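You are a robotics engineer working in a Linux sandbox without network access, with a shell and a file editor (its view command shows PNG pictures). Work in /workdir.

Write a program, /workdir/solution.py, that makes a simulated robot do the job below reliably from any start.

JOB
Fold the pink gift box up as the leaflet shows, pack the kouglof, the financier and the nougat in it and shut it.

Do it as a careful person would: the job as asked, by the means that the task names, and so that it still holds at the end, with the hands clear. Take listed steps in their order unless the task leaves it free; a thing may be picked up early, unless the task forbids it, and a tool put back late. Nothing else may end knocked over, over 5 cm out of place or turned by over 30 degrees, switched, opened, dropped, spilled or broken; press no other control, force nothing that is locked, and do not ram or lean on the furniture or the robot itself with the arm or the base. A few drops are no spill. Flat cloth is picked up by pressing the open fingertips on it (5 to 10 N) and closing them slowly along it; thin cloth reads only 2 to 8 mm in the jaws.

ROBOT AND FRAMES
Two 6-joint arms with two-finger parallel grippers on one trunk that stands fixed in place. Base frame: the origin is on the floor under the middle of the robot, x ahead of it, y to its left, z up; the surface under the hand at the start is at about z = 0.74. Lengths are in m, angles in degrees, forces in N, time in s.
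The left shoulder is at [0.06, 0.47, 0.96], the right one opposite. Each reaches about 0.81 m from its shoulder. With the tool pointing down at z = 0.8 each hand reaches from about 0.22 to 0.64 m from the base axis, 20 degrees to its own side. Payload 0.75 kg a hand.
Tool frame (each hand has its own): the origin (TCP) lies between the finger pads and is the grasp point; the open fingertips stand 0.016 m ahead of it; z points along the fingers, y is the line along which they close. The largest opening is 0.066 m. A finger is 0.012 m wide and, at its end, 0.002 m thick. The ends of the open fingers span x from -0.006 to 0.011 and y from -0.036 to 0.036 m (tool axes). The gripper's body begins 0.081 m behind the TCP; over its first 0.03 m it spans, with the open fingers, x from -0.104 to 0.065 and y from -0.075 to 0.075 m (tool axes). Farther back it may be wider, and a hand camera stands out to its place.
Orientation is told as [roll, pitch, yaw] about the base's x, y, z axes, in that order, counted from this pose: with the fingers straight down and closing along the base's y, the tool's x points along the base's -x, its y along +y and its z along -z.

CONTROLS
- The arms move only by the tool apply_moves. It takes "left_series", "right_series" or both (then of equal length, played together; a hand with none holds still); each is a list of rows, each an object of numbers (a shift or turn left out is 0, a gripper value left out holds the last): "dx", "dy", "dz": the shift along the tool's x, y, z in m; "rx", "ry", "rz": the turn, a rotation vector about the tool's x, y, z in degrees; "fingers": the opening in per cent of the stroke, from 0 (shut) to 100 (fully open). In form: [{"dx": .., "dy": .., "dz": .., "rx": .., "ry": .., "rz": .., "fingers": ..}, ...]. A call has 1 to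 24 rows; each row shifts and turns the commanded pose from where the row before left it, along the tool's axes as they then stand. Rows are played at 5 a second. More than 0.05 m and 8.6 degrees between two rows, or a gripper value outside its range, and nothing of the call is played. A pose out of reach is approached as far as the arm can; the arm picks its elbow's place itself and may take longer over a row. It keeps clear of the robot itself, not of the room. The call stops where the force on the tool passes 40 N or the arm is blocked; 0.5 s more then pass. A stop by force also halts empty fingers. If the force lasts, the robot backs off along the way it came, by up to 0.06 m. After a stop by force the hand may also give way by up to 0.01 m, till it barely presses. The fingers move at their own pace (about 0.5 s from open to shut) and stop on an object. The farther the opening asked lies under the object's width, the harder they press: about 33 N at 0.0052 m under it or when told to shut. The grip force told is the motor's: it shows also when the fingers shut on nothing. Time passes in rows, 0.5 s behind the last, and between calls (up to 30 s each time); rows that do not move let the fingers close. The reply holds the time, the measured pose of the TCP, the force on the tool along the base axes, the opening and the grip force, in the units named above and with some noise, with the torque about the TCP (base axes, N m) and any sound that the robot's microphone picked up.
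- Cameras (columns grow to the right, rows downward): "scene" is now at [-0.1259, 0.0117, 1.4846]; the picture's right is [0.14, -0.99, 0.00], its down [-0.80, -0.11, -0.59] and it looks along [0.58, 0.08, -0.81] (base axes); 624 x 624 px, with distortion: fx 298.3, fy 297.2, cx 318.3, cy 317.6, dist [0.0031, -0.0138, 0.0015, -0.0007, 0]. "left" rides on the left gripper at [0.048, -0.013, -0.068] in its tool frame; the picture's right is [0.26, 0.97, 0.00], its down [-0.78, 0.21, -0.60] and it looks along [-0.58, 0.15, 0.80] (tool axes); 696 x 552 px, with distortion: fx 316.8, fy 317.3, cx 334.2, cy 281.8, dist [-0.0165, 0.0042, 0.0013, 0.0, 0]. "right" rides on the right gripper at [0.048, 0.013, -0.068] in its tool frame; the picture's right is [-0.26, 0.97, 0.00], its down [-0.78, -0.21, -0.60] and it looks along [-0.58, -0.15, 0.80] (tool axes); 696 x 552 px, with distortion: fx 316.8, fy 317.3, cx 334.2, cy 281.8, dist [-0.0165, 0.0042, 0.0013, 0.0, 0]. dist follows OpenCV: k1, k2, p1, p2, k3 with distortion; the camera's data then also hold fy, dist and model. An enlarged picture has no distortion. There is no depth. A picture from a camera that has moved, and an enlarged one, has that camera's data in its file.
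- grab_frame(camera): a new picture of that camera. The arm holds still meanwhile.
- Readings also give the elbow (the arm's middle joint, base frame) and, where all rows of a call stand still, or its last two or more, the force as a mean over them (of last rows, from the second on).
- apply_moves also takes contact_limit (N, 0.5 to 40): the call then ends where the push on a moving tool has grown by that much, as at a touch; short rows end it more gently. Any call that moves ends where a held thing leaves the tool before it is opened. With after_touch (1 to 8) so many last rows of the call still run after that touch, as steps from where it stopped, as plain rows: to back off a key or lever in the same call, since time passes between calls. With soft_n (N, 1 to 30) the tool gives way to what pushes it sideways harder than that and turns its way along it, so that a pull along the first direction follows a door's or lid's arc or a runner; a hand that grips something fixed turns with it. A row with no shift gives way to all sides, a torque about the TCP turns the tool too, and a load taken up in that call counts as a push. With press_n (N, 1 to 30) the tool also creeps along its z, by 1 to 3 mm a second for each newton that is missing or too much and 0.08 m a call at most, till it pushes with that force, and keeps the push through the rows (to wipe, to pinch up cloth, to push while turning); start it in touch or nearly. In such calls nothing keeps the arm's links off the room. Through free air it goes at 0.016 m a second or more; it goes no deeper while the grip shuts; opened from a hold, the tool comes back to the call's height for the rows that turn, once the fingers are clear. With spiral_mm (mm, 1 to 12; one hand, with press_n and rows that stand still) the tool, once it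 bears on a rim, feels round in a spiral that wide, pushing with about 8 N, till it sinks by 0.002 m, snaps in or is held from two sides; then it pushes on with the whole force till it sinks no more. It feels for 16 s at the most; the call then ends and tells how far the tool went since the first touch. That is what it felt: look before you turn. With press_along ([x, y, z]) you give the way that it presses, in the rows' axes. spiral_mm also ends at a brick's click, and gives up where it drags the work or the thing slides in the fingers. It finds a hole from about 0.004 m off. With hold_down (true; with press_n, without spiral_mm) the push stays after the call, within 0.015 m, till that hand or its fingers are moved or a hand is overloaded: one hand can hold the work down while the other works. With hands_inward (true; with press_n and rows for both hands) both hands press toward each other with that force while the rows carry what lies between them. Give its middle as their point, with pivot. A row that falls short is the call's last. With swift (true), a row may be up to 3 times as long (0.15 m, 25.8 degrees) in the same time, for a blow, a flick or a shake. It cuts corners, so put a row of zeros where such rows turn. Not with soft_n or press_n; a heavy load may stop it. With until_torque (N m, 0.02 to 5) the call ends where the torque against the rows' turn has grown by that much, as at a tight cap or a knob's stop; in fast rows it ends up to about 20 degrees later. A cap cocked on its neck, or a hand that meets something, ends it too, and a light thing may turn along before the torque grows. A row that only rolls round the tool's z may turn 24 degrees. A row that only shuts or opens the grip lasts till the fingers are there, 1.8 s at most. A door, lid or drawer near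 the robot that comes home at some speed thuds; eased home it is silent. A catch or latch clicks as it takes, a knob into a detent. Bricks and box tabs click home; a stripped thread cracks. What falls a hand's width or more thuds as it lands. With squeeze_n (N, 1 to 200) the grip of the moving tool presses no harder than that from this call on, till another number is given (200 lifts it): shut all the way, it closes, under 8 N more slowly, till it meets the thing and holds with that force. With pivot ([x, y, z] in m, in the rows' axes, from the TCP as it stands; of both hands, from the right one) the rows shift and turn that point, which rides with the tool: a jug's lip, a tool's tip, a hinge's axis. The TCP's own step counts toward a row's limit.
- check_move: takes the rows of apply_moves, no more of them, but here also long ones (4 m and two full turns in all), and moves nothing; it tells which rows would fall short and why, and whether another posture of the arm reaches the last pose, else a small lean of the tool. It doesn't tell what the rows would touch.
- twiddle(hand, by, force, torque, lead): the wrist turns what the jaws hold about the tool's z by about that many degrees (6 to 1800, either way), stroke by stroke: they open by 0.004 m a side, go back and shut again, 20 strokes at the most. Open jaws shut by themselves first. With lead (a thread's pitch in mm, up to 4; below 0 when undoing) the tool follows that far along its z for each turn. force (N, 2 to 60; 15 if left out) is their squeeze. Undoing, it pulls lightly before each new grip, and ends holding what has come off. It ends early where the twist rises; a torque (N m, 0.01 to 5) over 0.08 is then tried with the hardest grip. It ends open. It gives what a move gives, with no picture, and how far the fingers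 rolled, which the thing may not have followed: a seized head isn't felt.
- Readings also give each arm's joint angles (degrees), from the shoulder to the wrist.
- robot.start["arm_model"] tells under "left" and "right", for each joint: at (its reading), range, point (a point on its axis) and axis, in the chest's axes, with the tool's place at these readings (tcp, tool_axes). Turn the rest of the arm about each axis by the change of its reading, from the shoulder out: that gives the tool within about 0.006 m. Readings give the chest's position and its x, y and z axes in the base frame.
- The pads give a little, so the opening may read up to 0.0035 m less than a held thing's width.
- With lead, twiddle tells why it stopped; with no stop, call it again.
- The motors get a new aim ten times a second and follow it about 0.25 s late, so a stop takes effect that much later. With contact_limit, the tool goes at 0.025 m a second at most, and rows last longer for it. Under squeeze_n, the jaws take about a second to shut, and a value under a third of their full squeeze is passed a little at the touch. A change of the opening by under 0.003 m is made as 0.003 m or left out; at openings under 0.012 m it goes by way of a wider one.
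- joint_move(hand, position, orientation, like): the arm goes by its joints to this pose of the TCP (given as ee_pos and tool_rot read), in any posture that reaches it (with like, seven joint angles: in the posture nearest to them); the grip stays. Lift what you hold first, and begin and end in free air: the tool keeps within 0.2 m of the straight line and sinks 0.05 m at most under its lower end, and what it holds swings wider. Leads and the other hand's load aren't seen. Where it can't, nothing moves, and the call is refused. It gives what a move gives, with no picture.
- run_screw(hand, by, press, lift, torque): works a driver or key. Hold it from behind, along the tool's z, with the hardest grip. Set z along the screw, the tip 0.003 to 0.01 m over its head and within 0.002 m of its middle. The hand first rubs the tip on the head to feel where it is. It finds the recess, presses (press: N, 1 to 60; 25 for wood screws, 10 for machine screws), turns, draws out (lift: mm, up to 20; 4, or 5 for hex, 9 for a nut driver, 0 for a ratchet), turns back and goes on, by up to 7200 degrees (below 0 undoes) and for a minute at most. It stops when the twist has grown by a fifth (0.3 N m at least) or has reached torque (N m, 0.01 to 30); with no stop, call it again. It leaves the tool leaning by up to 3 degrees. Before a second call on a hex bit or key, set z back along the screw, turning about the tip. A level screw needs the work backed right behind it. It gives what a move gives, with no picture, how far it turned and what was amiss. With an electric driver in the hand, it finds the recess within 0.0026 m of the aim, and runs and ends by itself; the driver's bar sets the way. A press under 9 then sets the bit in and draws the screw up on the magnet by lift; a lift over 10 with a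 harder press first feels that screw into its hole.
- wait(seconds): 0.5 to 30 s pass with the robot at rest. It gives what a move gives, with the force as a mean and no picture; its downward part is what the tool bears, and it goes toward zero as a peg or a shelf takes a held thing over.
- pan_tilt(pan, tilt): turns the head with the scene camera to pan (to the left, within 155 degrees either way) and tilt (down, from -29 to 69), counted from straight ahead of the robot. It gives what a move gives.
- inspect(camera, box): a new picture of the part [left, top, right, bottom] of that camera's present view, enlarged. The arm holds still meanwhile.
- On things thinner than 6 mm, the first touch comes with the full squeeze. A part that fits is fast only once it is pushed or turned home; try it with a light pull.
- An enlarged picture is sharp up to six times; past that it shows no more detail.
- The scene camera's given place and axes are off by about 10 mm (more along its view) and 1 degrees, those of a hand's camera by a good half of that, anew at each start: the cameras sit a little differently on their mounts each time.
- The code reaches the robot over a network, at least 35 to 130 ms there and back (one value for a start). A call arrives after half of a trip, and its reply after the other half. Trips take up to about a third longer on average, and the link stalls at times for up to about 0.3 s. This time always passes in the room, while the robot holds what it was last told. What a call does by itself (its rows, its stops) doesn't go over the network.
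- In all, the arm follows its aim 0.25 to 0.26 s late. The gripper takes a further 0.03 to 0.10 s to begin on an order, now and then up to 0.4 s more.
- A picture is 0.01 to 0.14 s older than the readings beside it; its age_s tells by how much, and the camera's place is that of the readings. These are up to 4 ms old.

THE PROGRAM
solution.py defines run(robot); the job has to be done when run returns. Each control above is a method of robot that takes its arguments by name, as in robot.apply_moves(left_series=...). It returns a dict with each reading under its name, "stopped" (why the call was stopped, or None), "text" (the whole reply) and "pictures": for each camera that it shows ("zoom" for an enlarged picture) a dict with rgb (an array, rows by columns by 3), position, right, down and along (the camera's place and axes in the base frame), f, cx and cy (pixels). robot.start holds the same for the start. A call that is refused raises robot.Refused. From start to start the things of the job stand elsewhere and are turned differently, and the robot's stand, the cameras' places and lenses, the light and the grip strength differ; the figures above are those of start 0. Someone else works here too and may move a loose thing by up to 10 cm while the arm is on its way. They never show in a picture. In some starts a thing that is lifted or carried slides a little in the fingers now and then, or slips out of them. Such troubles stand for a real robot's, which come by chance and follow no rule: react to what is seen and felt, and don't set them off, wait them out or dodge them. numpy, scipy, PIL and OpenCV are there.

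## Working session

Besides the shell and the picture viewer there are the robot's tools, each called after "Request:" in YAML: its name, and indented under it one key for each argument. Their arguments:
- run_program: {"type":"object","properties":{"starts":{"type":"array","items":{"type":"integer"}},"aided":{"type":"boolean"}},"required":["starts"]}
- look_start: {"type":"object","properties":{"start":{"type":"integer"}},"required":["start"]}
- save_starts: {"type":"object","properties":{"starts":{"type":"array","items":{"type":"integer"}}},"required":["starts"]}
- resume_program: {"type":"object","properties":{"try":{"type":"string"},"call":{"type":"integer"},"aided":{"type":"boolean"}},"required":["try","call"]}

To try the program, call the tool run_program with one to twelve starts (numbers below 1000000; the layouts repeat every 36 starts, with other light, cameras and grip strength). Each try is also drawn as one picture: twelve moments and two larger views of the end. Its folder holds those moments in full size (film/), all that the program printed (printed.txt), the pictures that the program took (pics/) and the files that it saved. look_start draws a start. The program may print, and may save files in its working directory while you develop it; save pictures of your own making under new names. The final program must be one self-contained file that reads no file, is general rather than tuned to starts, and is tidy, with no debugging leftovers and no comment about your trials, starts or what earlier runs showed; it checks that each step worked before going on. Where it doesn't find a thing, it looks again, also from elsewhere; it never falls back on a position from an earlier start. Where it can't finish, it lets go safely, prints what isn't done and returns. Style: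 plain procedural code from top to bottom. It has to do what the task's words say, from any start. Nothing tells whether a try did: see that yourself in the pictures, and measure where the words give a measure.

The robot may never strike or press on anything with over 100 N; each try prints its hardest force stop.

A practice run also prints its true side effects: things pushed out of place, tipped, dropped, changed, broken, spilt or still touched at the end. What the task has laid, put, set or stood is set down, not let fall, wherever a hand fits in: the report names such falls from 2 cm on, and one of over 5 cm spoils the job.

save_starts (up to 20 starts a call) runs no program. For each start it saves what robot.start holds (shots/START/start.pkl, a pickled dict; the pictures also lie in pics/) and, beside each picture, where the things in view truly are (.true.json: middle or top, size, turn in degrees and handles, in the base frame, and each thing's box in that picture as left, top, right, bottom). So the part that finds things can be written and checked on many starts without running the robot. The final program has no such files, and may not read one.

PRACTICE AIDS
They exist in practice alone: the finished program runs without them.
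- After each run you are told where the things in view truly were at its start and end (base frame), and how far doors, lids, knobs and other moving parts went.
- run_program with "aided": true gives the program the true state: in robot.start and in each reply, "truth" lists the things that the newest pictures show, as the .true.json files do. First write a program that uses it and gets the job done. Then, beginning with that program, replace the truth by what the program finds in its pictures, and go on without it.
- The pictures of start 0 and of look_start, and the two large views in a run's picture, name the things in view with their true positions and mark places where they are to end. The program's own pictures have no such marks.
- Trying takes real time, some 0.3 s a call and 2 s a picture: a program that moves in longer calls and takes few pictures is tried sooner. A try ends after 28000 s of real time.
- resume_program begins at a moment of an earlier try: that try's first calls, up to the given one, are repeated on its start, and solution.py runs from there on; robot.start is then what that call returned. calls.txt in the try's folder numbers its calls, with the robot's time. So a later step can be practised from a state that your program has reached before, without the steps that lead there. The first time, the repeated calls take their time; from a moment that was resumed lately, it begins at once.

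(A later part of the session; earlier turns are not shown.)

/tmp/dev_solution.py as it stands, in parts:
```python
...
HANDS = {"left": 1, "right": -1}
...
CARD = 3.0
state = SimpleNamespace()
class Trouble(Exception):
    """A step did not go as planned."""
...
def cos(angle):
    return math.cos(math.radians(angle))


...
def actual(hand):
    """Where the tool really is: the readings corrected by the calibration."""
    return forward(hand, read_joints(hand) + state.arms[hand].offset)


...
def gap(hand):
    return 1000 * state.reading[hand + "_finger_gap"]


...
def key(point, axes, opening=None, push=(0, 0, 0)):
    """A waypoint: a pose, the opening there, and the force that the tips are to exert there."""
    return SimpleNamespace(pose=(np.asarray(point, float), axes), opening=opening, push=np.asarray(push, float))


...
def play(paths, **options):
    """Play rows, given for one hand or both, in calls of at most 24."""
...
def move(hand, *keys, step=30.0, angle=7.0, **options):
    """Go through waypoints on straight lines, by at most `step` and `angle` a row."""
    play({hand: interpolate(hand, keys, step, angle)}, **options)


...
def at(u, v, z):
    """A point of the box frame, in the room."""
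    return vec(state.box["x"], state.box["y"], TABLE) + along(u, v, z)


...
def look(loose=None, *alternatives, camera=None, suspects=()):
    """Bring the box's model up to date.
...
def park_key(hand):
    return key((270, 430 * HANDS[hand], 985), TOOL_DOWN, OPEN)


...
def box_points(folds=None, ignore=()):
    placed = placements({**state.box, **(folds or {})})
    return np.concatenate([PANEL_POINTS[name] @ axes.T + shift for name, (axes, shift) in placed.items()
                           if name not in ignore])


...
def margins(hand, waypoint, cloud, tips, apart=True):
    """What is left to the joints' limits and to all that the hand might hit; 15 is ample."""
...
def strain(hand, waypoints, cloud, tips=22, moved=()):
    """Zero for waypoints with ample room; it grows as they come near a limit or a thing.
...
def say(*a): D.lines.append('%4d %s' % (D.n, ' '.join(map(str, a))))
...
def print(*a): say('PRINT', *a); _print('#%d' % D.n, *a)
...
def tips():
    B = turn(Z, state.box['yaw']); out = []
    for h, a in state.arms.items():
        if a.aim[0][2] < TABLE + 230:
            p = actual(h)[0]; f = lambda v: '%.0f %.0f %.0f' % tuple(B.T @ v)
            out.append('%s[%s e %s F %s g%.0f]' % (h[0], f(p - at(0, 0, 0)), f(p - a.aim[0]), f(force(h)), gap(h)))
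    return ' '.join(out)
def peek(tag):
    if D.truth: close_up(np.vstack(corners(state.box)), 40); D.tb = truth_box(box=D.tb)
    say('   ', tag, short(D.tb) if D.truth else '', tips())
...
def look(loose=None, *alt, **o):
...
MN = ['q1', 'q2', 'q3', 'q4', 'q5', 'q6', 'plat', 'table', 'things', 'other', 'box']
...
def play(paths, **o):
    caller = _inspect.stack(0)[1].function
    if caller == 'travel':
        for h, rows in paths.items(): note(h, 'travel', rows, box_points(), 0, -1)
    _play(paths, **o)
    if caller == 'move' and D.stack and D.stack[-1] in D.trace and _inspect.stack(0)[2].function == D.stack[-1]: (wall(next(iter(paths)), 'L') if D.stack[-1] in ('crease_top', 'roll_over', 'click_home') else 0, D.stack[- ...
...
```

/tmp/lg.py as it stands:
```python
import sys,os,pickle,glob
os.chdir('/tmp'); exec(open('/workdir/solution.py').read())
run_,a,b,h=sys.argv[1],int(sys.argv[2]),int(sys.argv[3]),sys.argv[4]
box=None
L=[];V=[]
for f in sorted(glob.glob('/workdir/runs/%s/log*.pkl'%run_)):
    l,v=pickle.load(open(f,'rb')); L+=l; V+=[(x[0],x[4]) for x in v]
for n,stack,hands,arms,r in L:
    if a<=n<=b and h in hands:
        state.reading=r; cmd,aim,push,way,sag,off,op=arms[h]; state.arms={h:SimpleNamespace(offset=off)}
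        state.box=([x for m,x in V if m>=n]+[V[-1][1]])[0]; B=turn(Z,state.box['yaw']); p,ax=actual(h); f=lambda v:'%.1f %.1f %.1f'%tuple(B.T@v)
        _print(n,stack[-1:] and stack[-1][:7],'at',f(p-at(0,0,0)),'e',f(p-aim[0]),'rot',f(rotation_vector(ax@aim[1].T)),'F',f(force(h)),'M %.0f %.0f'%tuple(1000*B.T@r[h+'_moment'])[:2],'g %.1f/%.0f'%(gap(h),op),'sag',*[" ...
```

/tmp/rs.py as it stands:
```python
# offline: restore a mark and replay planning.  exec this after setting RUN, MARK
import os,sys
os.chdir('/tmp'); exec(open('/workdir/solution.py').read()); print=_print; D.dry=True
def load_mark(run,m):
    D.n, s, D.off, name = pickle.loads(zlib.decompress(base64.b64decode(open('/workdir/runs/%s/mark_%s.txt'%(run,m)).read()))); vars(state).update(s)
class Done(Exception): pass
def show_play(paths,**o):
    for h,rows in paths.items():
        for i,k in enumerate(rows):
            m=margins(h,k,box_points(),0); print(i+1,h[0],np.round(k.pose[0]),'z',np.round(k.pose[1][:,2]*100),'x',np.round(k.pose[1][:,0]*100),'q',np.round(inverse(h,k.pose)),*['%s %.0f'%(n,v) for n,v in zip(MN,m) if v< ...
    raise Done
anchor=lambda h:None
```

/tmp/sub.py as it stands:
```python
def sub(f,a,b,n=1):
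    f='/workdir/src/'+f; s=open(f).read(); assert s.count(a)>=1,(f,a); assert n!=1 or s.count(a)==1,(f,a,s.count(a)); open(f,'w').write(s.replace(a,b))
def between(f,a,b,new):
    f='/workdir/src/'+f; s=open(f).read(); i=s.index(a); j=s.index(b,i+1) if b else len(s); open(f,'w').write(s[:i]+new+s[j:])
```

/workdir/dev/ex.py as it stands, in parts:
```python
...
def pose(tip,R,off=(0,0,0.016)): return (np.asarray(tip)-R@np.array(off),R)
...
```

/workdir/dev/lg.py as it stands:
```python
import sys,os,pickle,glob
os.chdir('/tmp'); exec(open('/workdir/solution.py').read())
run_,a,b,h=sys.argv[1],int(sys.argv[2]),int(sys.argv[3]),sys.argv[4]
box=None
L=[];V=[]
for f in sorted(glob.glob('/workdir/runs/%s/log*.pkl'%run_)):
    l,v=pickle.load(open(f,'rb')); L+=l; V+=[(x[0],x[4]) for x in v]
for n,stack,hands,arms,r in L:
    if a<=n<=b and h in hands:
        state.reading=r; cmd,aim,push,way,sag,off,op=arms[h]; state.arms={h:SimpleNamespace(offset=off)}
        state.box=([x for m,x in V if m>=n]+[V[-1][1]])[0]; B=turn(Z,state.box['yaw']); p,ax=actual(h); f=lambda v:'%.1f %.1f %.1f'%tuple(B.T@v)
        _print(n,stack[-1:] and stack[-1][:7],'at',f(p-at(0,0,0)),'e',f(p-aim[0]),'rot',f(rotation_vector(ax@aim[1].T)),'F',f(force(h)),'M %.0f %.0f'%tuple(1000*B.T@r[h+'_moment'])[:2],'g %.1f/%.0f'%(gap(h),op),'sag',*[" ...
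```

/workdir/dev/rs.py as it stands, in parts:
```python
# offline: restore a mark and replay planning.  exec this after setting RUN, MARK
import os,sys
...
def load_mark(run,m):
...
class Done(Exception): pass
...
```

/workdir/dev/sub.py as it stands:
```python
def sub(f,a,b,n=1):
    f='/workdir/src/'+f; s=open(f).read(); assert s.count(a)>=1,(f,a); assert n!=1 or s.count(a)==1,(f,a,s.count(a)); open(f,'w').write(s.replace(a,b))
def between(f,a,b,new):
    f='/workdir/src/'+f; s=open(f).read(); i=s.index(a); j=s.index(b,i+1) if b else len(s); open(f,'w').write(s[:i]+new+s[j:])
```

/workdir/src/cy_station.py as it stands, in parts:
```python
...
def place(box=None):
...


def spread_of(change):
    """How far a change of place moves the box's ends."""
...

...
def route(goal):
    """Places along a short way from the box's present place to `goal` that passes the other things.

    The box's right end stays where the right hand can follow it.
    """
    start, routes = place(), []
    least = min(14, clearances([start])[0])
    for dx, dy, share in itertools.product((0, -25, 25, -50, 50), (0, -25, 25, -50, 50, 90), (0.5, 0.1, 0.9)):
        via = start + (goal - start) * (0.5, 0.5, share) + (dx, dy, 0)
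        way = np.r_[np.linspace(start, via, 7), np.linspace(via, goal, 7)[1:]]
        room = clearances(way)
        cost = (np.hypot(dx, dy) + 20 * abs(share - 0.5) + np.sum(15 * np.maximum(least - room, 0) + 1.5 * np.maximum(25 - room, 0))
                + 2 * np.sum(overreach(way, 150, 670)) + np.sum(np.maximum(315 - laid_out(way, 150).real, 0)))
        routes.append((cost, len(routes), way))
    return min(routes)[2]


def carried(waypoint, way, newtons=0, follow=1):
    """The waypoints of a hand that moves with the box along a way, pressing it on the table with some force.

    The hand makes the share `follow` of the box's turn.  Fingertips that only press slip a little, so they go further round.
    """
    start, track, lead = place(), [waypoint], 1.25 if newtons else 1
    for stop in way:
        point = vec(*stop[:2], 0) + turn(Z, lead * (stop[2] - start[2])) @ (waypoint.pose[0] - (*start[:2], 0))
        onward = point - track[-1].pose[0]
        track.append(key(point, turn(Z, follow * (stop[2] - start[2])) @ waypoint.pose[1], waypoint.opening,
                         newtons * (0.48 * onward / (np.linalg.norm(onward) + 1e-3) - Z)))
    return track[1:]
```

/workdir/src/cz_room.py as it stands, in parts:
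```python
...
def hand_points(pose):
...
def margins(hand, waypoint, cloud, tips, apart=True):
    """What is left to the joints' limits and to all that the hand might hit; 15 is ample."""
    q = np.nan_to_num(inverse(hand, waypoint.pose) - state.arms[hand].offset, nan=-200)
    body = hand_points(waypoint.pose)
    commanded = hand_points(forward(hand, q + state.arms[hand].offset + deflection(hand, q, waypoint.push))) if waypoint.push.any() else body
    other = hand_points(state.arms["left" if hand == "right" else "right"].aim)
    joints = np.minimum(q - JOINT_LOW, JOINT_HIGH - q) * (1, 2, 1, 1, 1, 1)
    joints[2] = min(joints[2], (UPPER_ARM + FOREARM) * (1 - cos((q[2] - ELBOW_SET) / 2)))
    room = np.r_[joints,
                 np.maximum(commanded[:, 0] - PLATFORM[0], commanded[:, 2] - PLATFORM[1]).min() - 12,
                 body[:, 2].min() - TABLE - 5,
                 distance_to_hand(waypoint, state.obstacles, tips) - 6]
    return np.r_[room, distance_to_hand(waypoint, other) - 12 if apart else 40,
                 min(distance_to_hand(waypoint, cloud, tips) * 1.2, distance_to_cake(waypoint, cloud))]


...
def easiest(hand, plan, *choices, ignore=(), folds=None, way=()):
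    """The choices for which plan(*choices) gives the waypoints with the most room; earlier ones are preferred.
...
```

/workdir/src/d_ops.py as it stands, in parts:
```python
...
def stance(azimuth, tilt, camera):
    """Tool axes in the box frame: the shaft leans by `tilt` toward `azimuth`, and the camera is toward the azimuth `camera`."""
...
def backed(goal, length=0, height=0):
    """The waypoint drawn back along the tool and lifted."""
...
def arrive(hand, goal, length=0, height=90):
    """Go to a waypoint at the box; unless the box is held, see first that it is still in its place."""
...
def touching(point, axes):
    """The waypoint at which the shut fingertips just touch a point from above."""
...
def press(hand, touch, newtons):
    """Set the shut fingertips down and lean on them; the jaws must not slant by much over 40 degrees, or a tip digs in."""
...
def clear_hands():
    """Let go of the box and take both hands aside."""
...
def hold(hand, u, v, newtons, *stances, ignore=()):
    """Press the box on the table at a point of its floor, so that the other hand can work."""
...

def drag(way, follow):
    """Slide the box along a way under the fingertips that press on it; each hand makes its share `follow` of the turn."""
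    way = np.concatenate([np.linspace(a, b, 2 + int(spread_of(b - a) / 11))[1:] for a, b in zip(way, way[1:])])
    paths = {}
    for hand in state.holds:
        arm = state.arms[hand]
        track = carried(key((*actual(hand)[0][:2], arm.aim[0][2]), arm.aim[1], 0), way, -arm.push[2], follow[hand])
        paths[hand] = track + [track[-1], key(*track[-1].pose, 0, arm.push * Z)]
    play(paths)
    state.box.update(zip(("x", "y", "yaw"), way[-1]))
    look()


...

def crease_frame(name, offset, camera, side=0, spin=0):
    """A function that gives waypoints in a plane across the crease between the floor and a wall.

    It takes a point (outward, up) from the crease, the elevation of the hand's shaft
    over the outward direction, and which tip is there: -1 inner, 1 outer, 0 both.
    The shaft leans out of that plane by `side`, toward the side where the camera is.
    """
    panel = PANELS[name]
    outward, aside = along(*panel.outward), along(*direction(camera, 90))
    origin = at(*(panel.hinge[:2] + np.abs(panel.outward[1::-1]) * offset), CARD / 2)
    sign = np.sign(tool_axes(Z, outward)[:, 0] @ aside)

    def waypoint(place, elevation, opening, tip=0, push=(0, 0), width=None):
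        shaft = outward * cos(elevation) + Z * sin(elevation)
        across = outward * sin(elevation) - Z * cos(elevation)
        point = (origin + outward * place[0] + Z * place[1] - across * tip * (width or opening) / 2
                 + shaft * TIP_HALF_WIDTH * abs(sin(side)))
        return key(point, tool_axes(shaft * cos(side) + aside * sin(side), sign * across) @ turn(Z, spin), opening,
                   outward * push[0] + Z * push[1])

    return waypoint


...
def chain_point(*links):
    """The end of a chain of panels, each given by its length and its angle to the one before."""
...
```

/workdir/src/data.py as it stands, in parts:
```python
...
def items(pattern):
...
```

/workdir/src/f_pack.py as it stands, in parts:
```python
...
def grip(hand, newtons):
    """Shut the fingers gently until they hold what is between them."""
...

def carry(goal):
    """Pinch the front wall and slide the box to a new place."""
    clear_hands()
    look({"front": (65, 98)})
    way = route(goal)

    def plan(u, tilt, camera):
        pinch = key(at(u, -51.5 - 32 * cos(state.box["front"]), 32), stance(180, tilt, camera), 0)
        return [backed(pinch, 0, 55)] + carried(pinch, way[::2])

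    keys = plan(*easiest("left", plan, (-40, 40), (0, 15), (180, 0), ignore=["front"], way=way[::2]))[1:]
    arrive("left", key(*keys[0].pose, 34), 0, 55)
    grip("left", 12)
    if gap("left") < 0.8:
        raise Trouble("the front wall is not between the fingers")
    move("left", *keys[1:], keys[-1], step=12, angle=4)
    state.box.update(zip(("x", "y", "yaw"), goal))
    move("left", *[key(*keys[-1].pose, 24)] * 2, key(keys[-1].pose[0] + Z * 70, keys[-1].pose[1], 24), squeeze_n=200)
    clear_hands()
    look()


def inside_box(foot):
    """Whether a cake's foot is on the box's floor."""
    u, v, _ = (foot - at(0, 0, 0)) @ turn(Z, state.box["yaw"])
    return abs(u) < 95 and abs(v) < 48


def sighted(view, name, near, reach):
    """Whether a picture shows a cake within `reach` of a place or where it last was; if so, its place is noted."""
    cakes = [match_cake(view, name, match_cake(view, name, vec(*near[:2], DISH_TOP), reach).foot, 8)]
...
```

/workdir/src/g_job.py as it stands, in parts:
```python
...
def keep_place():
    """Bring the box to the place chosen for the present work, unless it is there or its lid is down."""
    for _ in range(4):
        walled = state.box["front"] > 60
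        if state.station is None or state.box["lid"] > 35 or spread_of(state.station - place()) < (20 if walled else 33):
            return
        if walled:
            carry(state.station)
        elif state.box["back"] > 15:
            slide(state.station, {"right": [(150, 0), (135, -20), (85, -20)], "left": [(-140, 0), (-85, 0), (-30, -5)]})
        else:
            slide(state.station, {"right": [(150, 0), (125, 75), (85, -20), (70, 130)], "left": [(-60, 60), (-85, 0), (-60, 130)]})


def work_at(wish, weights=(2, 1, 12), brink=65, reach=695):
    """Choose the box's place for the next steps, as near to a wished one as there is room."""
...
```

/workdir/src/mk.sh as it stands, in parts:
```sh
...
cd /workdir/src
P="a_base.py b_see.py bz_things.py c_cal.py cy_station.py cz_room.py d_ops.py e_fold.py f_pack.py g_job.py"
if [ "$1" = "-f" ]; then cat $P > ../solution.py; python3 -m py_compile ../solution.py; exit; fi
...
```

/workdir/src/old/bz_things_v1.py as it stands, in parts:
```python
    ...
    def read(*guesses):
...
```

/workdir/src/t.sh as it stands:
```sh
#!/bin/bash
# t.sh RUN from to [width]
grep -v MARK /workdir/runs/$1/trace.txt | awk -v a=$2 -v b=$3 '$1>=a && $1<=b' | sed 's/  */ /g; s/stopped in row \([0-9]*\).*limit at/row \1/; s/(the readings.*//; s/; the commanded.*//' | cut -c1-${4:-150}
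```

View /tmp/o.png

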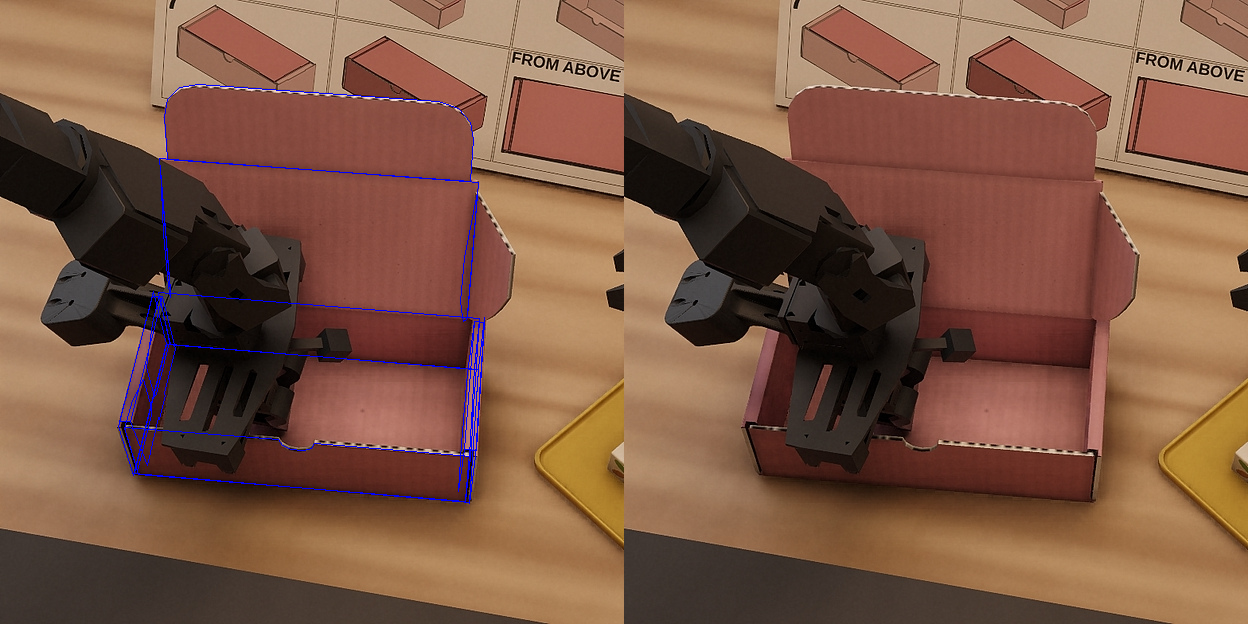

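```bash
cd /workdir/src; ./t.sh 105_start49 330 1130 130 | grep -v "pressed\|grip\| == " | sed 's/ l\[.*\] r\[/ r[/; s/(3[0-9]* 1[0-9]* -[0-9]*) //' | awk 'NR<=110'
```

```text
 336 peak (407 187 -111) front 145 lfe -19 rfe -19 r[136 8 3 e 2 2 4 F 3 -1 28 g0]
 339 look (407 187 -111) front 86 lfe -8 rfe -8 | q 0.96 
 339 carry [345. 210. -93.]
 346 look (407 186 -111) | q 0.97 
 367 look (349 209 -93) front 83 | q 0.95 E [-1.3 -4.8 -1.1]
 367 fold_ear right front
 375 peak (349 209 -93) front 74 rfe 156 r[74 -37 25 e -7 -10 2 F 3 -1 1 g0]
 378 look (349 209 -93) rfe 93 | q 0.96 E [-1.9 -4.5 -1.3]
 378 fold_ear right back
 378 plan r (10,25,38,225) | box 5
 388 peak (359 222 -85) back 93 lid 0 rbe 44 rw 10 r[100 73 27 e 19 41 -0 F 15 0 3 g0]
 391 look (356 220 -87) back 86 rbe 24 rw 0 | q 0.95 
 398 look (353 220 -87) lid -9 | q 0.97 
 398 carry [345. 210. -93.]
 399 look (353 220 -87) | q 0.95 
 421 look (343 210 -92) front 82 back 81 | q 0.94 E [-1.2 -4.7 -1. ]
 421 fold_ear right back
 427 peak (343 210 -92) back 74 rbe 143 r[81 32 25 e -0 4 1 F 3 -2 1 g0]
 430 look (343 210 -92) rbe 85 | q 0.96 
 430 raise_side right
 438 peak (343 210 -92) ro 72 rt 11 ri 67 r[84 -5 96 e -6 2 8 F 4 -1 3 g46]
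 441 look (343 210 -92) ro 37 rt 1 ri 40 | q 0.96 
 441 carry [337. 170. -81.]
 449 look (341 212 -92) | q 0.95 E [-0.5 -4.9 -1.1]
 452 look (341 212 -92) | q 0.94 E [-0.6 -5.1 -1. ]
 460 look front 86 | q 0.96 E [-1.1 -4.3 -1.2]
 461 look | q 0.96 E [-1.2 -4.2 -1.2]
 464 look | q 0.95 E [-1.3 -4.5 -1.1]
 474 square_back right
 474 plan r (45,1) | box -15
 484 peak front 89 back 80 rbe 97 r[102 29 32 e 0 8 6 F -1 10 17 g2]
 486 look front 86 rbe 85 ro 34 ri 36 | q 0.93 
 486 crease_top right
 494 peak rbe 88 ro 86 rt 78 ri 27 r[107 -7 63 e 3 -1 0 F 4 -2 24 g0]
 496 look rbe 85 ro 51 rt 45 ri 35 | q 0.95 
 496 roll_over right
 504 STOP stopped in row 3 (right hand): the held thing left the tool
 508 look rfe 90 ri 68 | q 0.95 
 515 look lid -14 | q 0.97 E [-1. -4.1 -1.1]
 516 look | q 0.97 E [-1. -4.1 -1.1]
 516 plan r (-45,20,-90) | box -10
 519 look | q 0.97 E [-1. -4.1 -1.2] rfe 62!90
 531 look ro 46 | q 0.97 rfe 62!90
 531 square_back left
 531 plan l (20,-1) | box -6
 540 peak back 75 r[49 -5 4 e 0 -0 3 F -0 -1 22 g0]
 542 look | q 0.97 rfe 62!90
 552 look | q 0.97 rfe 62!90
 559 look | q 0.96 E [-0.7 -4.7 -1.1] rfe 62!90
 559 crease_top right
 572 peak back 78 rbe 103 ro 59 rt 41 ri 75 r[101 -7 63 e -3 -0 5 F -7 2 28 g0]
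 574 look rbe 85 ro 52 ri 68 | q 0.95 E [-0.7 -4.5 -1.1] rfe 62!90 rt 48!42
 574 roll_over right
 580 STOP stopped in row 3 (right hand): the held thing left the tool
 581 STOP stopped in row 7 (right hand): the held thing left the tool
 585 look front 84 ri 71 | q 0.95 rfe 62!90
 592 look | q 0.98 E [-1.1 -4.5 -1.1]
 593 look | q 0.98 E [-1. -4.6 -1. ]
 593 plan r (-45,20,-90) | box -9
 596 look | q 0.97 E [-1. -4.6 -1.1] rfe 62!90
 603 look ro 45 rt 45 ri 74 | q 0.97 rfe 62!90
 603 square_back left
 603 plan l (20,-1) | box -6
 612 peak r[51 -5 4 e 1 0 -0 F -7 4 20 g0]
 614 look | q 0.96 rfe 62!90
 621 look | q 0.98 E [-0.7 -4.7 -1. ]
 624 look | q 0.97 E [-0.9 -4.8 -1. ] rfe 62!90
 629 look | q 0.96 rfe 61!90
 629 crease_top right
 643 peak front 79 rfe 97 rbe 99 ro 89 rt 80 ri 17 r[101 -6 62 e -3 1 -0 F 4 -4 27 
 645 look rfe 93 rbe 85 ro 53 rt 46 ri 43 | q 0.95 rfe 62!93 rt 25!46 ri 65!43
 645 roll_over right
 654 look back 80 rfe 87 ri 64 | q 0.96 rfe 61!87
 661 look | q 0.97 E [-0.5 -4.8 -0.9]
 662 look | q 0.96 E [-0.4 -4.7 -0.9]
 662 plan r (-45,14,90) | q2 1 box -6
 666 look | q 0.89 E [-0.4 -4.7 -0.9] rfe 61!87
 676 look | q 0.91 rfe 61!87
 676 square_back left
 676 plan l (20,-1) | other -1 box -6
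 685 peak back 76 r[49 -4 4 e 0 -0 2 F -3 1 21 g0]
 687 look | q 0.91 rfe 61!87
 695 look | q 0.95 E [-0.1 -4.5 -1. ]
 698 look | q 0.94 rfe 61!87
 704 look | q 0.96 rfe 60!87
 704 crease_top right
 715 peak rfe 93 rbe 89 ro 87 rt 74 ri 40 r[104 -6 63 e 0 1 1 F 5 -4 27 g0]
 717 look rbe 85 ro 54 rt 46 ri 52 | q 0.95 rfe 61!92 ri 63!52
 717 roll_over right
 727 look back 79 rfe 87 rt 44 ri 70 | q 0.95 rfe 60!87
 734 look | q 0.95 
 734 carry [367. 140. -81.]
 735 look | q 0.96 
 738 look | q 0.95 rfe 60!87
 747 plan r (-45,14,90) | box -4
 751 look front 86 | q 0.97 rfe 60!87
 761 look back 76 | q 0.97 rfe 59!87
 761 square_back left
 761 plan l (20,1) | other -1 box -2
 769 peak ro 51 r[49 -5 4 e 1 -0 1 F -4 3 20 g0]
 771 look | q 0.97 rfe 59!87
 783 look | q 0.96 rfe 59!87
 789 look | q 0.97 rfe 59!87
 789 crease_top right
 803 peak rfe 93 rbe 101 ro 86 rt 80 ri 16 r[102 -5 62 e -2 2 0 F 4 -3 26 g0]
 805 look rbe 85 ro 54 rt 47 ri 41 | q 0.96 rfe 59!93 rt 19!47 ri 68!41
 805 roll_over right
 812 STOP stopped in row 3 (right hand): the held thing left the tool
 816 look back 80 rfe 90 ri 67 | q 0.96 rfe 59!90
 823 look | q 0.97 
```

```bash
cd /workdir/src; ./t.sh 105_start49 823 1130 170 | grep -v "pressed\|grip\| == \|look ([0-9 -]*) | q" | sed 's/ l\[.*\] r\[/ r[/'; python3 /tmp/lg.py 105_start49 474 486 right | cut -c1-100; python3 /tmp/lg.py 105_start49 531 542 left | cut -c1-100;  grep -h -A4 "square_back right" /workdir/runs/105_start{17,43,46,51,52,54,55}/trace.txt | grep -v MARK | grep "plan\|peak\|look" | sed 's/  */ /g; s/ l\[.*\] r\[/ r[/' | cut -c1-120; python3 vw.py 105_start49 473 486 m
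```

```text
 824 plan r (-45,14,90) | box -6
 835 square_back left
 835 plan l (20,1) | other -1 box -2
 844 peak (363 137 -80) r[49 -4 4 e 0 1 1 F -4 1 21 g0]
 867 crease_top right
 881 peak (361 136 -80) rfe 92 rbe 100 ro 89 rt 85 ri 13 r[101 -6 62 e -4 1 -1 F 3 -1 24 g0]
 883 look (361 136 -80) rbe 85 ro 54 rt 49 ri 39 | q 0.93 rfe 59!92 rt 39!49 ri 59!39
 883 roll_over right
 890 STOP stopped in row 9 (right hand): the held thing left the tool
 894 look (362 137 -80) rfe 89 rbe 89 ro 90 rt 72 ri 107 | q 0.96 
 894 click_home right
 898 heard: click
 900 look (362 137 -80) back 88 rt 84 ri 95 | q 0.97 
 900 carry [337. 110. -97.]
 921 look (341 108 -97) front 90 | q 0.93 rw 71!0
 928 fold_ear left front
 936 peak (341 108 -97) lfe 143 r[29 -0 4 e -1 0 1 F -4 1 23 g0]
 939 look (341 108 -97) lfe 85 | q 0.95 
 939 fold_ear left back
 947 peak (341 108 -97) lbe 150 r[29 0 4 e -1 0 1 F -3 0 22 g0]
 950 raise_side left
 959 peak (341 107 -97) lo 64 lt 12 li 79 r[29 0 4 e -0 0 1 F -3 -0 23 g0]
 962 look (341 107 -97) lt 1 li 45 | q 0.94 
 981 crease_top left
 994 peak (339 103 -97) lfe 89 lbe 89 lo 83 lt 96 li 7 r[49 -4 4 e 1 1 1 F -1 1 21 g0]
 996 look (339 103 -97) lfe 86 lt 56 li 27 | q 0.97 lt 62!56
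 996 roll_over left
 996 plan l (-90,8,0) | box -7
1005 look (341 102 -98) li 37 | q 0.96 lt 39!57 li 60!37
1012 look (340 99 -98) lo 51 | q 0.95 lt 41!57 li 51!37
1025 crease_top left
1037 STOP row 5 40 N 
1037 PRINT While locking the left wall: a move was stopped: row 5 40 N 
1037 withdraw
1046 look (341 102 -98) li 31 | q 0.97 lt 67!58 li 24!31
1059 crease_top left
1072 peak (347 109 -102) lfe 89 lo 89 lt 86 li 78 r[46 -5 4 e -2 -0 2 F -10 2 18 g0]
1074 look (347 109 -102) lo 52 lt 58 li 43 rt 87 | q 0.94 E [-0.7 -4. -1.2] lt 74!58 li 27!43
1074 roll_over left
1080 STOP stopped in row 8 (left hand): the held thing left the tool
1082 heard: click
1084 look (346 107 -102) lo 90 lt 82 li 97 | q 0.96 
1084 click_home left
1090 look (346 107 -102) lt 87 li 92 | q 0.92 
1112 bend_wing left
1118 peak (345 104 -101) lw 78 r[49 -5 4 e -1 0 2 F -4 1 20 g0]
1120 look (345 104 -101) lw 43 | q 0.95 
1120 pinch_wing left
1128 peak (345 103 -101) lw 172 r[49 -5 4 e -1 0 2 F -4 2 23 g0]
1130 look (345 103 -101) lw 103 | q 0.93 
476 square_ at 106.9 -0.5 103.6 e 1.6 -4.8 0.7 rot -0.4 0.1 0.3 F 5.1 -2.0 0.1 M -16 -38 g 30.0/30 s
477 square_ at 106.2 1.4 84.6 e 0.9 -2.9 1.8 rot -0.0 0.1 0.2 F -0.1 0.0 2.2 M -6 -40 g 30.0/30 sag 
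478 square_ at 107.5 4.0 82.6 e 2.2 -0.4 -0.2 rot -0.0 -0.1 -0.0 F 5.3 -3.1 1.1 M -18 13 g 30.0/30 s
479 square_ at 106.1 5.2 82.1 e 0.8 0.8 -0.7 rot -0.0 -0.1 -0.2 F 5.4 -3.4 0.6 M 26 36 g 30.0/30 sag
480 square_ at 105.5 32.5 33.7 e 0.2 1.4 -1.1 rot -0.0 0.0 0.1 F 5.2 -2.9 0.8 M -17 23 g 30.0/30 sag
481 square_ at 104.4 34.0 32.5 e -0.9 2.9 -2.3 rot 0.1 -0.0 0.0 F 0.8 -0.4 4.5 M -114 -83 g 2.4/0 sa
482 square_ at 102.2 29.7 32.0 e 0.4 8.4 6.1 rot -0.3 1.1 -1.0 F -3.4 11.0 16.7 M -1838 -360 g 2.4/0
485 square_ at 100.4 -22.1 76.1 e -2.2 1.8 -4.0 rot 0.1 -0.0 -0.4 F -5.1 2.2 -2.0 M 20 -3 g 24.0/24 
533 square_ at -102.1 18.0 109.3 e 3.2 -0.2 2.6 rot 0.3 -0.4 -0.2 F 0.1 -0.2 0.7 M -65 39 g 31.2/30 
534 square_ at -106.4 14.6 88.1 e -1.1 -3.6 1.4 rot -0.1 0.0 0.1 F -1.0 0.7 1.8 M -7 21 g 31.2/30 sa
535 square_ at -105.2 18.4 85.2 e 0.1 0.2 -1.5 rot -0.1 0.0 -0.3 F -1.7 -2.1 0.4 M -20 73 g 31.2/30 
536 square_ at -106.6 26.5 28.4 e -1.3 -1.3 -4.1 rot -0.4 0.6 -0.2 F -1.0 -0.5 0.8 M -31 -6 g 31.2/3
537 square_ at -105.0 28.3 28.1 e 0.3 0.5 -4.5 rot 0.0 0.1 0.1 F -0.4 -0.9 1.4 M 71 -71 g 0.0/0 sag 
538 square_ at -104.2 8.1 15.2 e -2.4 -13.1 -10.8 rot -1.9 0.8 -0.8 F 0.1 0.4 1.3 M 10 69 g 0.0/0 sa
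541 square_ at -101.5 2.2 96.0 e 1.9 0.1 0.5 rot 0.1 -0.2 -0.3 F 0.3 0.5 -1.9 M -17 -48 g 24.0/24 sa
 467 plan r (20,-1) | box 3
 479 peak (323 107 -82) front 83 back 93 rbe 97 r[102 18 29 e 0 -3 3 F -2 8 8 g2]
 481 look (322 107 -83) back 87 rbe 88 | q 0.96 
 672 plan r (20,-1) | box 3
 682 peak (328 108 -82) back 93 rbe 96 ro 35 r[103 16 22 e 1 -5 -4 F -2 7 5 g2]
 684 look (327 108 -83) back 88 rbe 84 | q 0.96 rbe 94!84
 483 plan r (20,1) | box -2
 491 peak (319 107 -82) back 93 rbe 95 r[103 17 26 e 1 -4 -0 F -2 8 7 g2]
 493 look (319 107 -83) back 88 rbe 84 | q 0.97 rfe 82!93
 425 plan r (20,-1) | box -1
 437 peak (329 124 -82) front 87 back 93 rbe 94 ro 34 r[103 12 25 e 1 -9 -1 F -2 7 3 g2]
 439 look (329 124 -82) back 85 rbe 82 | q 0.94 back 80!85 rt 35!1 ri 10!40
 467 plan r (30,1) | box -12
 478 peak (324 159 -82) front 87 back 93 rbe 96 r[102 17 26 e -0 -5 0 F -1 8 7 g2]
 480 look (323 159 -82) back 88 rbe 84 | q 0.97 
 593 plan r (20,1) | box -2
 603 peak (318 147 -83) front 87 back 93 rbe 96 r[103 18 25 e 1 -3 -1 F -3 8 7 g2]
 605 look (318 147 -83) back 89 rbe 86 | q 0.93 
 498 plan r (30,1) | box -12
 509 peak (313 153 -81) front 89 back 93 rbe 97 r[103 17 26 e 1 -4 -0 F -2 7 7 g2]
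 511 look (312 153 -82) back 89 rbe 84 | q 0.87 
```

View /tmp/o.png

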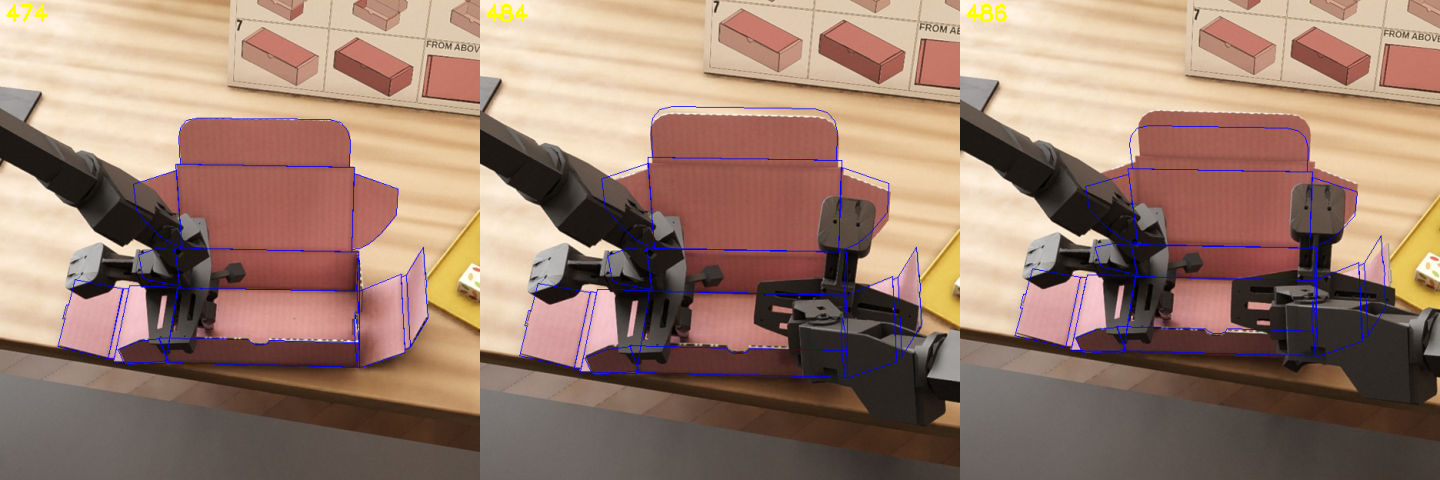

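```bash
cd /workdir/src; cat > /tmp/e1.py <<'EOF'
exec(open('/tmp/sub.py').read())
s=open('d_ops.py').read()
a,b=s.index('def drag('),s.index('def crease_frame(')
s=s[:a]+'''def drag(way, spins):
    """Slide the box along a way under the fingertips that press on it, while each hand turns by its angle in `spins`."""
    way = np.concatenate([np.linspace(a, b, 2 + int(spread_of(b - a) / 11))[1:] for a, b in zip(way, way[1:])])
    turned, paths = way[-1, 2] - state.box["yaw"], {}
    for hand in state.holds:
        arm = state.arms[hand]
        start = key((*actual(hand)[0][:2], arm.aim[0][2]), arm.aim[1], 0)
        track = carried(start, way, -arm.push[2], np.clip(spins[hand] * turned / (turned ** 2 + 1), 0, 1))
        paths[hand] = track + [track[-1], key(*track[-1].pose, 0, arm.push * Z)]
    play(paths)
    state.box.update(zip(("x", "y", "yaw"), way[-1]))
    look()


def slide(goal, grips):
    """Slide the box toward a new place, as far as the arms turn and the fingertips keep their hold.

    `grips` gives, for each hand that is to press on the box, the points (u, v) to choose from.
    """
    clear_hands()
    look()
    way, follow, spots = route(goal), {}, {}
    if abs(goal[2] - way[0, 2]) > 48:
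        goal = way[abs(way[:, 2] - way[0, 2]) < 33][-1]
        way = route(goal)
    for hand, points in grips.items():
        def touch(point, azimuth, tilt, camera):
            return touching(at(*point, CARD), stance(azimuth if hand == "right" else 180 - azimuth, tilt, camera))

        def plan(share, *how):
            return [backed(touch(*how), 70, 18)] + carried(backed(touch(*how), 0, 3), way[::3], 22, share)

        on_table = [point for point in points if at(*point, 0)[0] > state.front_edge] or points[-1:]
        stances = ((30, 40, 20), (-90, 90)) if hand == "right" else ((15, 25, 5), (-90, 90, 180, 225, 135))
        follow[hand], spots[hand], *how = easiest(hand, plan, (1, 0.3), on_table, (-20, 10, -45, 35), *stances, way=way[::3])
        press(hand, touch(spots[hand], *how), FORCES[hand])
    look()
    legs = np.array_split(way[1:], min(6, 1 + int(spread_of(goal - way[0]) / 55))) + [[goal]] * (len(grips) - 1)
    for before, leg in zip([way[:1]] + legs, legs):
        slip = max(np.hypot(*(actual(hand)[0] - at(*spot, 0))[:2]) for hand, spot in spots.items())
        say('slip', tips())
        if slip > SLIP or spread_of(goal - place()) < 15:
            break
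        drag(np.r_[[place()], leg], {hand: share * (leg[-1][2] - before[-1][2]) for hand, share in follow.items()})
    clear_hands()
    look()


'''+s[b:]
open('d_ops.py','w').write(s)
sub('cy_station.py','''        way = np.r_[np.linspace(start, via, 7), np.linspace(via, goal, 7)[1:]]
''','''        middle = np.clip(round(12 * spread_of(via - start) / (spread_of(via - start) + spread_of(goal - via) + 1)), 1, 11)
        way = np.r_[np.linspace(start, via, middle + 1), np.linspace(via, goal, 13 - middle)[1:]]
''')
sub('cy_station.py','1.25 if newtons','LEAD if newtons')
sub('g_job.py','[(150, 0), (135, -20), (85, -20)], "left": [(-140','[(150, 0), (130, -20)], "left": [(-140')
sub('cz_room.py','''    other = hand_points(''','''    commanded = np.r_[commanded, waypoint.pose[0] + np.outer((-0.5, 0.5), waypoint.pose[1][:, 1]) * (waypoint.opening or 0)]
    other = hand_points(''')
EOF
python3 /tmp/e1.py; cat exn.py; cat > /tmp/x1.py <<'EOF'
FORCES={'left':13,'right':24}; SLIP=99; LEAD=1.0
work_at((380, 160, -107), (4, 1, 9))
slide(state.station, {"right": [(150, 0), (130, -20)], "left": [(-140, 0), (-85, 0), (-30, -5)]})
peek('end')
EOF
python3 exn.py /tmp/x1.py "QUIET=1500" 105_start54:s3 105_start36:s3 105_start46:s3 105_start43:s3
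```

```text
"""exn.py file.py 'statements' RUN:CALL ... : one dev build that resumes from any of several marks"""
import sys,subprocess
f,st,*ms=sys.argv[1:]
d={}
for m in ms:
    run,c=m.split(':'); n=c.lstrip('c')
    if c[0]=='s': n=[l.split()[0] for l in open('/workdir/runs/%s/trace.txt'%run) if 'MARK %s '%c in l][0]
    else: c='c'+n
    t=[float(l.split()[1]) for l in open('/workdir/runs/%s/calls.txt'%run) if l.split()[0]==n][0]
    d[t]=open('/workdir/runs/%s/mark_%s.txt'%(run,c)).read(); print(run,n,t)
code="RESUMES=%r\nRESUME=1\n"%d+("EXP=%r\n"%open(f).read() if f!='-' else '')+st
subprocess.run(['./mk.sh']); open('/workdir/solution.py','a').write(code+'\n')
105_start54 242 382.7
105_start36 197 318.5
105_start46 198 318.8
105_start43 330 500.0
```

Request:
resume_program:
  try: "105_start54"
  call: 242
  aided: true

```text
start 54: the program ran to its end; ended at 457 s after 41 calls; force stops 0; side effects: none; picture: runs/106_start54/film.png
truly, at the start (base frame, m): pink gift box middle [0.353, 0.27, 0.741], turned -114.0 degrees; kouglof middle [0.333, -0.068, 0.755], turned -97.0 degrees; pink gift box inside top [0.357, 0.269, 0.743], turned -114.0 degrees; financier middle [0.412, -0.077, 0.753], turned -97.0 degrees; nougat middle [0.492, -0.086, 0.754], turned -97.0 degrees; pink gift box left outer wall middle [0.41, 0.396, 0.741], turned to -0.0 degrees (shut 90.0, open 0.0); pink gift box left wall top middle [0.423, 0.425, 0.741], turned to -0.0 degrees (shut 90.0, open 0.0); pink gift box left back ear middle [0.478, 0.354, 0.741], turned to 0.0 degrees (shut 90.0, open 0.0); pink gift box left inner wall middle [0.436, 0.454, 0.741], turned to -0.0 degrees (shut 90.0, open 0.0); pink gift box left front ear middle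 [0.333, 0.419, 0.741], turned to -0.0 degrees (shut 90.0, open 0.0); pink gift box back wall middle [0.427, 0.237, 0.741], turned to -0.0 degrees (shut 90.0, open 0.0); pink gift box left lid wing middle [0.547, 0.313, 0.741], turned to 0.0 degrees (shut 90.0, open 0.0); pink gift box front wall middle [0.28, 0.303, 0.741], turned to 0.0 degrees (shut 90.0, open 0.0); gold cake dish middle [0.412, -0.077, 0.744], turned -97.0 degrees; pink gift box lid middle [0.499, 0.205, 0.741], turned to -0.0 degrees (shut 90.0, open 0.0); pink gift box right inner wall middle [0.271, 0.086, 0.741], turned to 0.0 degrees (shut 90.0, open 0.0)
truly, at the end (base frame, m): pink gift box middle [0.377, 0.239, 0.741], turned -104.0 degrees; kouglof middle [0.333, -0.068, 0.755], turned -97.0 degrees; pink gift box inside top [0.381, 0.238, 0.743], turned -104.0 degrees; financier middle [0.412, -0.077, 0.753], turned -97.0 degrees; nougat middle [0.492, -0.086, 0.754], turned -97.0 degrees; pink gift box left front ear middle [0.332, 0.381, 0.742], turned to 0.0 degrees (shut 90.0, open 0.0); pink gift box left lid wing middle [0.498, 0.33, 0.837], turned to 0.0 degrees (shut 90.0, open 0.0); pink gift box left wall top middle [0.419, 0.403, 0.742], turned to -0.0 degrees (shut 90.0, open 0.0); pink gift box left outer wall middle [0.411, 0.372, 0.742], turned to 0.0 degrees (shut 90.0, open 0.0); pink gift box left inner wall middle [0.426, 0.434, 0.742], turned to -0.0 degrees (shut 90.0, open 0.0); pink gift box front wall middle [0.3, 0.258, 0.742], turned to 0.1 degrees (shut 90.0, open 0.0); twine spool middle [0.415, -0.29, 0.757], turned -180.0 degrees; pink gift box left back ear middle [0.474, 0.342, 0.766], turned to -32.4 degrees (shut 90.0, open 0.0); pink gift box lid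 middle [0.469, 0.216, 0.837], turned to -27.8 degrees (shut 90.0, open 0.0); pink gift box tuck flap middle [0.509, 0.206, 0.899], turned to 16.0 degrees (shut 90.0, open 0.0); pink gift box back wall middle [0.433, 0.225, 0.77], turned to 78.6 degrees (shut 90.0, open 0.0)
truly, parts that move: pink gift box left outer wall turns from 90 (shut) to 0 (open) degrees: -0 at the start, -0 to 0.1 on the way, 0 at the end; pink gift box left wall top turns from 90 (shut) to 0 (open) degrees: -0 at the start, -0 to -0 on the way, -0 at the end; pink gift box left back ear turns from 90 (shut) to 0 (open) degrees: 0 at the start, -59.5 to 0 on the way, -32.4 at the end; pink gift box left inner wall turns from 90 (shut) to 0 (open) degrees: -0 at the start, -0 to -0 on the way, -0 at the end; pink gift box left front ear turns from 90 (shut) to 0 (open) degrees: -0 at the start, -0 to -0 on the way, 0 at the end; pink gift box back wall turns from 90 (shut) to 0 (open) degrees: -0 at the start, -0 to 155.1 on the way, 78.6 at the end; pink gift box left lid wing turns from 90 (shut) to 0 (open) degrees: 0 at the start, 0 to 0.1 on the way, 0 at the end; pink gift box front wall turns from 90 (shut) to 0 (open) degrees: 0 at the start, 0 to 0.1 on the way, 0.1 at the end
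slide [ 380.  240. -107.]
    pressed r[151 -0 4 e 1 -0 2 F 1 1 26 g0]
    pressed l[-30 -4 5 e 0 1 2 F -0 -1 21 g0] r[151 0 4 e 1 0 2 F -0 2 23 g0]
slip l[-30 -3 5 e 0 1 2 F -0 -1 21 g0] r[151 1 4 e 1 0 2 F -0 2 23 g0]
slip l[-33 1 5 e -0 -0 2 F -4 -0 8 g0] r[150 1 4 e 2 1 2 F -4 5 23 g0]
slip l[-34 7 5 e 3 -4 2 F 1 -4 18 g0] r[152 -7 4 e 7 -1 2 F 6 -5 20 g0]
slip l[-33 14 5 e 5 -2 2 F 2 -1 17 g0] r[153 -17 3 e 7 -0 2 F 3 -1 17 g0]
slip l[-32 21 6 e 2 0 2 F -1 1 15 g0] r[151 -27 3 e 3 -0 2 F -0 -1 24 g0]
    end (377 239 -104) back 79 lid -28 flap 16 lbe -32 rbe -33
```

```bash
cd /workdir/src; cat > /tmp/x.py <<'EOF'
exec(open('/tmp/rs.py').read())
LEAD=1.0
for run in ('105_start54','105_start36','105_start46','105_start51','105_start49','105_start52'):
    load_mark(run,'s3'); work_at((380, 160, -107), (4, 1, 9)); way=route(state.station); state.holds={}
    for h in HANDS: state.arms[h].aim=park_key(h).pose
    print(run,np.round(place()),state.station,'edge %.0f'%state.front_edge)
    cloud=box_points(); moved=[box_points(dict(zip(("x","y","yaw"),s))) for s in way[::3]]
    for hand,point in (('left',(-140,0)),('left',(-125,20)),('left',(-30,-5)),('right',(150,0))):
        def touch(azimuth,tilt,camera): return touching(at(*point, CARD), stance(azimuth if hand == "right" else 180 - azimuth, tilt, camera))
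        def plan(share,*how): return [backed(touch(*how), 70, 18)] + carried(backed(touch(*how), 0, 3), way[::3], 22, share)
        stances = ((30, 40, 20), (-90, 90)) if hand == "right" else ((15, 25, 5), (-90, 90, 180, 225, 135))
        R=sorted((strain(hand,plan(*o),cloud,moved=moved),o) for o in itertools.product((1,.3),(-20,10,-45,35),*stances))
        s,o=R[0]; m=np.min([margins(hand,k,c,22,False) for k,c in zip(plan(*o),[cloud]+moved)],axis=0)
        print('  ',hand,point,'x %.0f'%at(*point,0)[0],'%.0f'%s,o,*['%s %.0f'%(n,v) for n,v in zip(MN,m) if v<15])
EOF
python3 /tmp/x.py
```

```text
105_start54 [306. 222. -61.] [ 380.  240. -107.] edge 205
   left (-140, 0) x 237 590 (0.3, 35, 25, 180) plat -3 box -2
   left (-125, 20) x 261 597 (0.3, 10, 25, -90) q3 15 plat -8 box 6
   left (-30, -5) x 286 23 (1, -45, 5, 180) plat 12 box 11
   right (150, 0) x 379 1 (0.3, -45, 30, -90) q2 14
105_start36 [307. 208. -60.] [ 380.  200. -107.] edge 200
   left (-140, 0) x 237 572 (0.3, 35, 25, 180) plat -3 box -1
   left (-125, 20) x 262 496 (0.3, 35, 25, -90) plat 11 box -7
   left (-30, -5) x 288 10 (1, -45, 5, 180) plat 14 box 12
   right (150, 0) x 382 83 (0.3, -20, 40, -90) q5 14 plat 7 things 12
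105_start46 [270. 196. -60.] [ 380.  160. -107.] edge 89
   left (-140, 0) x 200 1543 (1, 35, 5, 135) q5 11 plat -21 box -1
   left (-125, 20) x 225 1113 (1, -45, 5, 135) q5 11 plat -11 box -6
   left (-30, -5) x 251 640 (1, 35, 5, 180) plat -4 box -1
   right (150, 0) x 346 0 (0.3, -20, 40, -90)
105_start51 [284. 200. -60.] [ 380.  210. -107.] edge 153
   left (-140, 0) x 214 727 (1, 35, 5, 135) q5 11 plat -7 box -0
   left (-125, 20) x 239 955 (0.3, 35, 25, 180) plat -2 box -11
   left (-30, -5) x 264 293 (1, -45, 5, 225) plat 0 box 7
   right (150, 0) x 358 0 (1, -45, 30, -90)
105_start49 [311. 244. -61.] [ 380.  200. -107.] edge 272
   left (-140, 0) x 244 465 (0.3, 35, 25, -90) plat -6 box 11
   left (-125, 20) x 268 295 (0.3, 10, 25, -90) plat 0 box 6
   left (-30, -5) x 292 7 (1, -45, 5, 180) box 12
   right (150, 0) x 383 0 (0.3, -45, 30, -90)
105_start52 [309. 205. -62.] [ 380.  230. -107.] edge 263
   left (-140, 0) x 244 451 (0.3, 35, 25, -90) plat -6 box 11
   left (-125, 20) x 269 278 (0.3, 10, 25, -90) plat 1 box 7
   left (-30, -5) x 290 7 (1, -45, 5, 180) box 12
   right (150, 0) x 378 0 (0.3, -45, 30, -90)
```

```bash
cd /workdir/src; cat > /tmp/e1.py <<'EOF'
exec(open('/tmp/sub.py').read())
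s=open('f_pack.py').read()
a,b=s.index('def carry('),s.index('def inside_box(')
s=s[:a]+'''def carry(goal):
    """Pinch the front wall, or the lid's flap as long as that wall is down, and slide the box to a new place."""
    name = "front" if state.box["front"] > 60 else "flap"
    clear_hands()
    look({"front": (65, 98)} if name == "front" else {"lid": (-45, 15), "flap": (-10, 36)})
    way = route(goal)

    def pinch(u, tilt, camera):
        if name == "front":
            return key(at(u, -51.5 - 32 * cos(state.box["front"]), 32), stance(180, tilt, camera), 0)
        angles = [state.box[hinge] for hinge in ("back", "lid", "flap")]
        return crease_frame("back", u, camera, tilt * cos(180 - camera))(chain_point(*zip((57.8, 99.7, 24), angles)), sum(angles), 0)

    def plan(*how):
        return [backed(pinch(*how), 55)] + carried(pinch(*how), way[::2])

    keys = plan(*easiest("left", plan, (-40, 40), (0, 15), (180, 0), ignore=[name], way=way[::2]))[1:]
    arrive("left", key(*keys[0].pose, 34), 55, 0)
    grip("left", 12)
    if gap("left") < 0.8:
        raise Trouble("the card is not between the fingers")
    move("left", *keys[1:], keys[-1], step=12, angle=4)
    peek('carried')
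    state.box.update(zip(("x", "y", "yaw"), goal))
    move("left", *[key(*keys[-1].pose, 24)] * 2, backed(key(*keys[-1].pose, 24), 70), squeeze_n=200)
    clear_hands()
    look()


'''+s[b:]
open('f_pack.py','w').write(s)
EOF
cp f_pack.py /tmp/f_pack.bak; python3 /tmp/e1.py; cat > /tmp/x1.py <<'EOF'
FORCES={'left':13,'right':24}; SLIP=99; LEAD=1.0
work_at((380, 160, -107), (4, 1, 9)); peek('start')
carry(state.station)
peek('end')
EOF
python3 exn.py /tmp/x1.py "QUIET=1500" 105_start54:s3 105_start36:s3 105_start46:s3 105_start43:s3
```

```text
105_start54 242 382.7
105_start36 197 318.5
105_start46 198 318.8
105_start43 330 500.0
```

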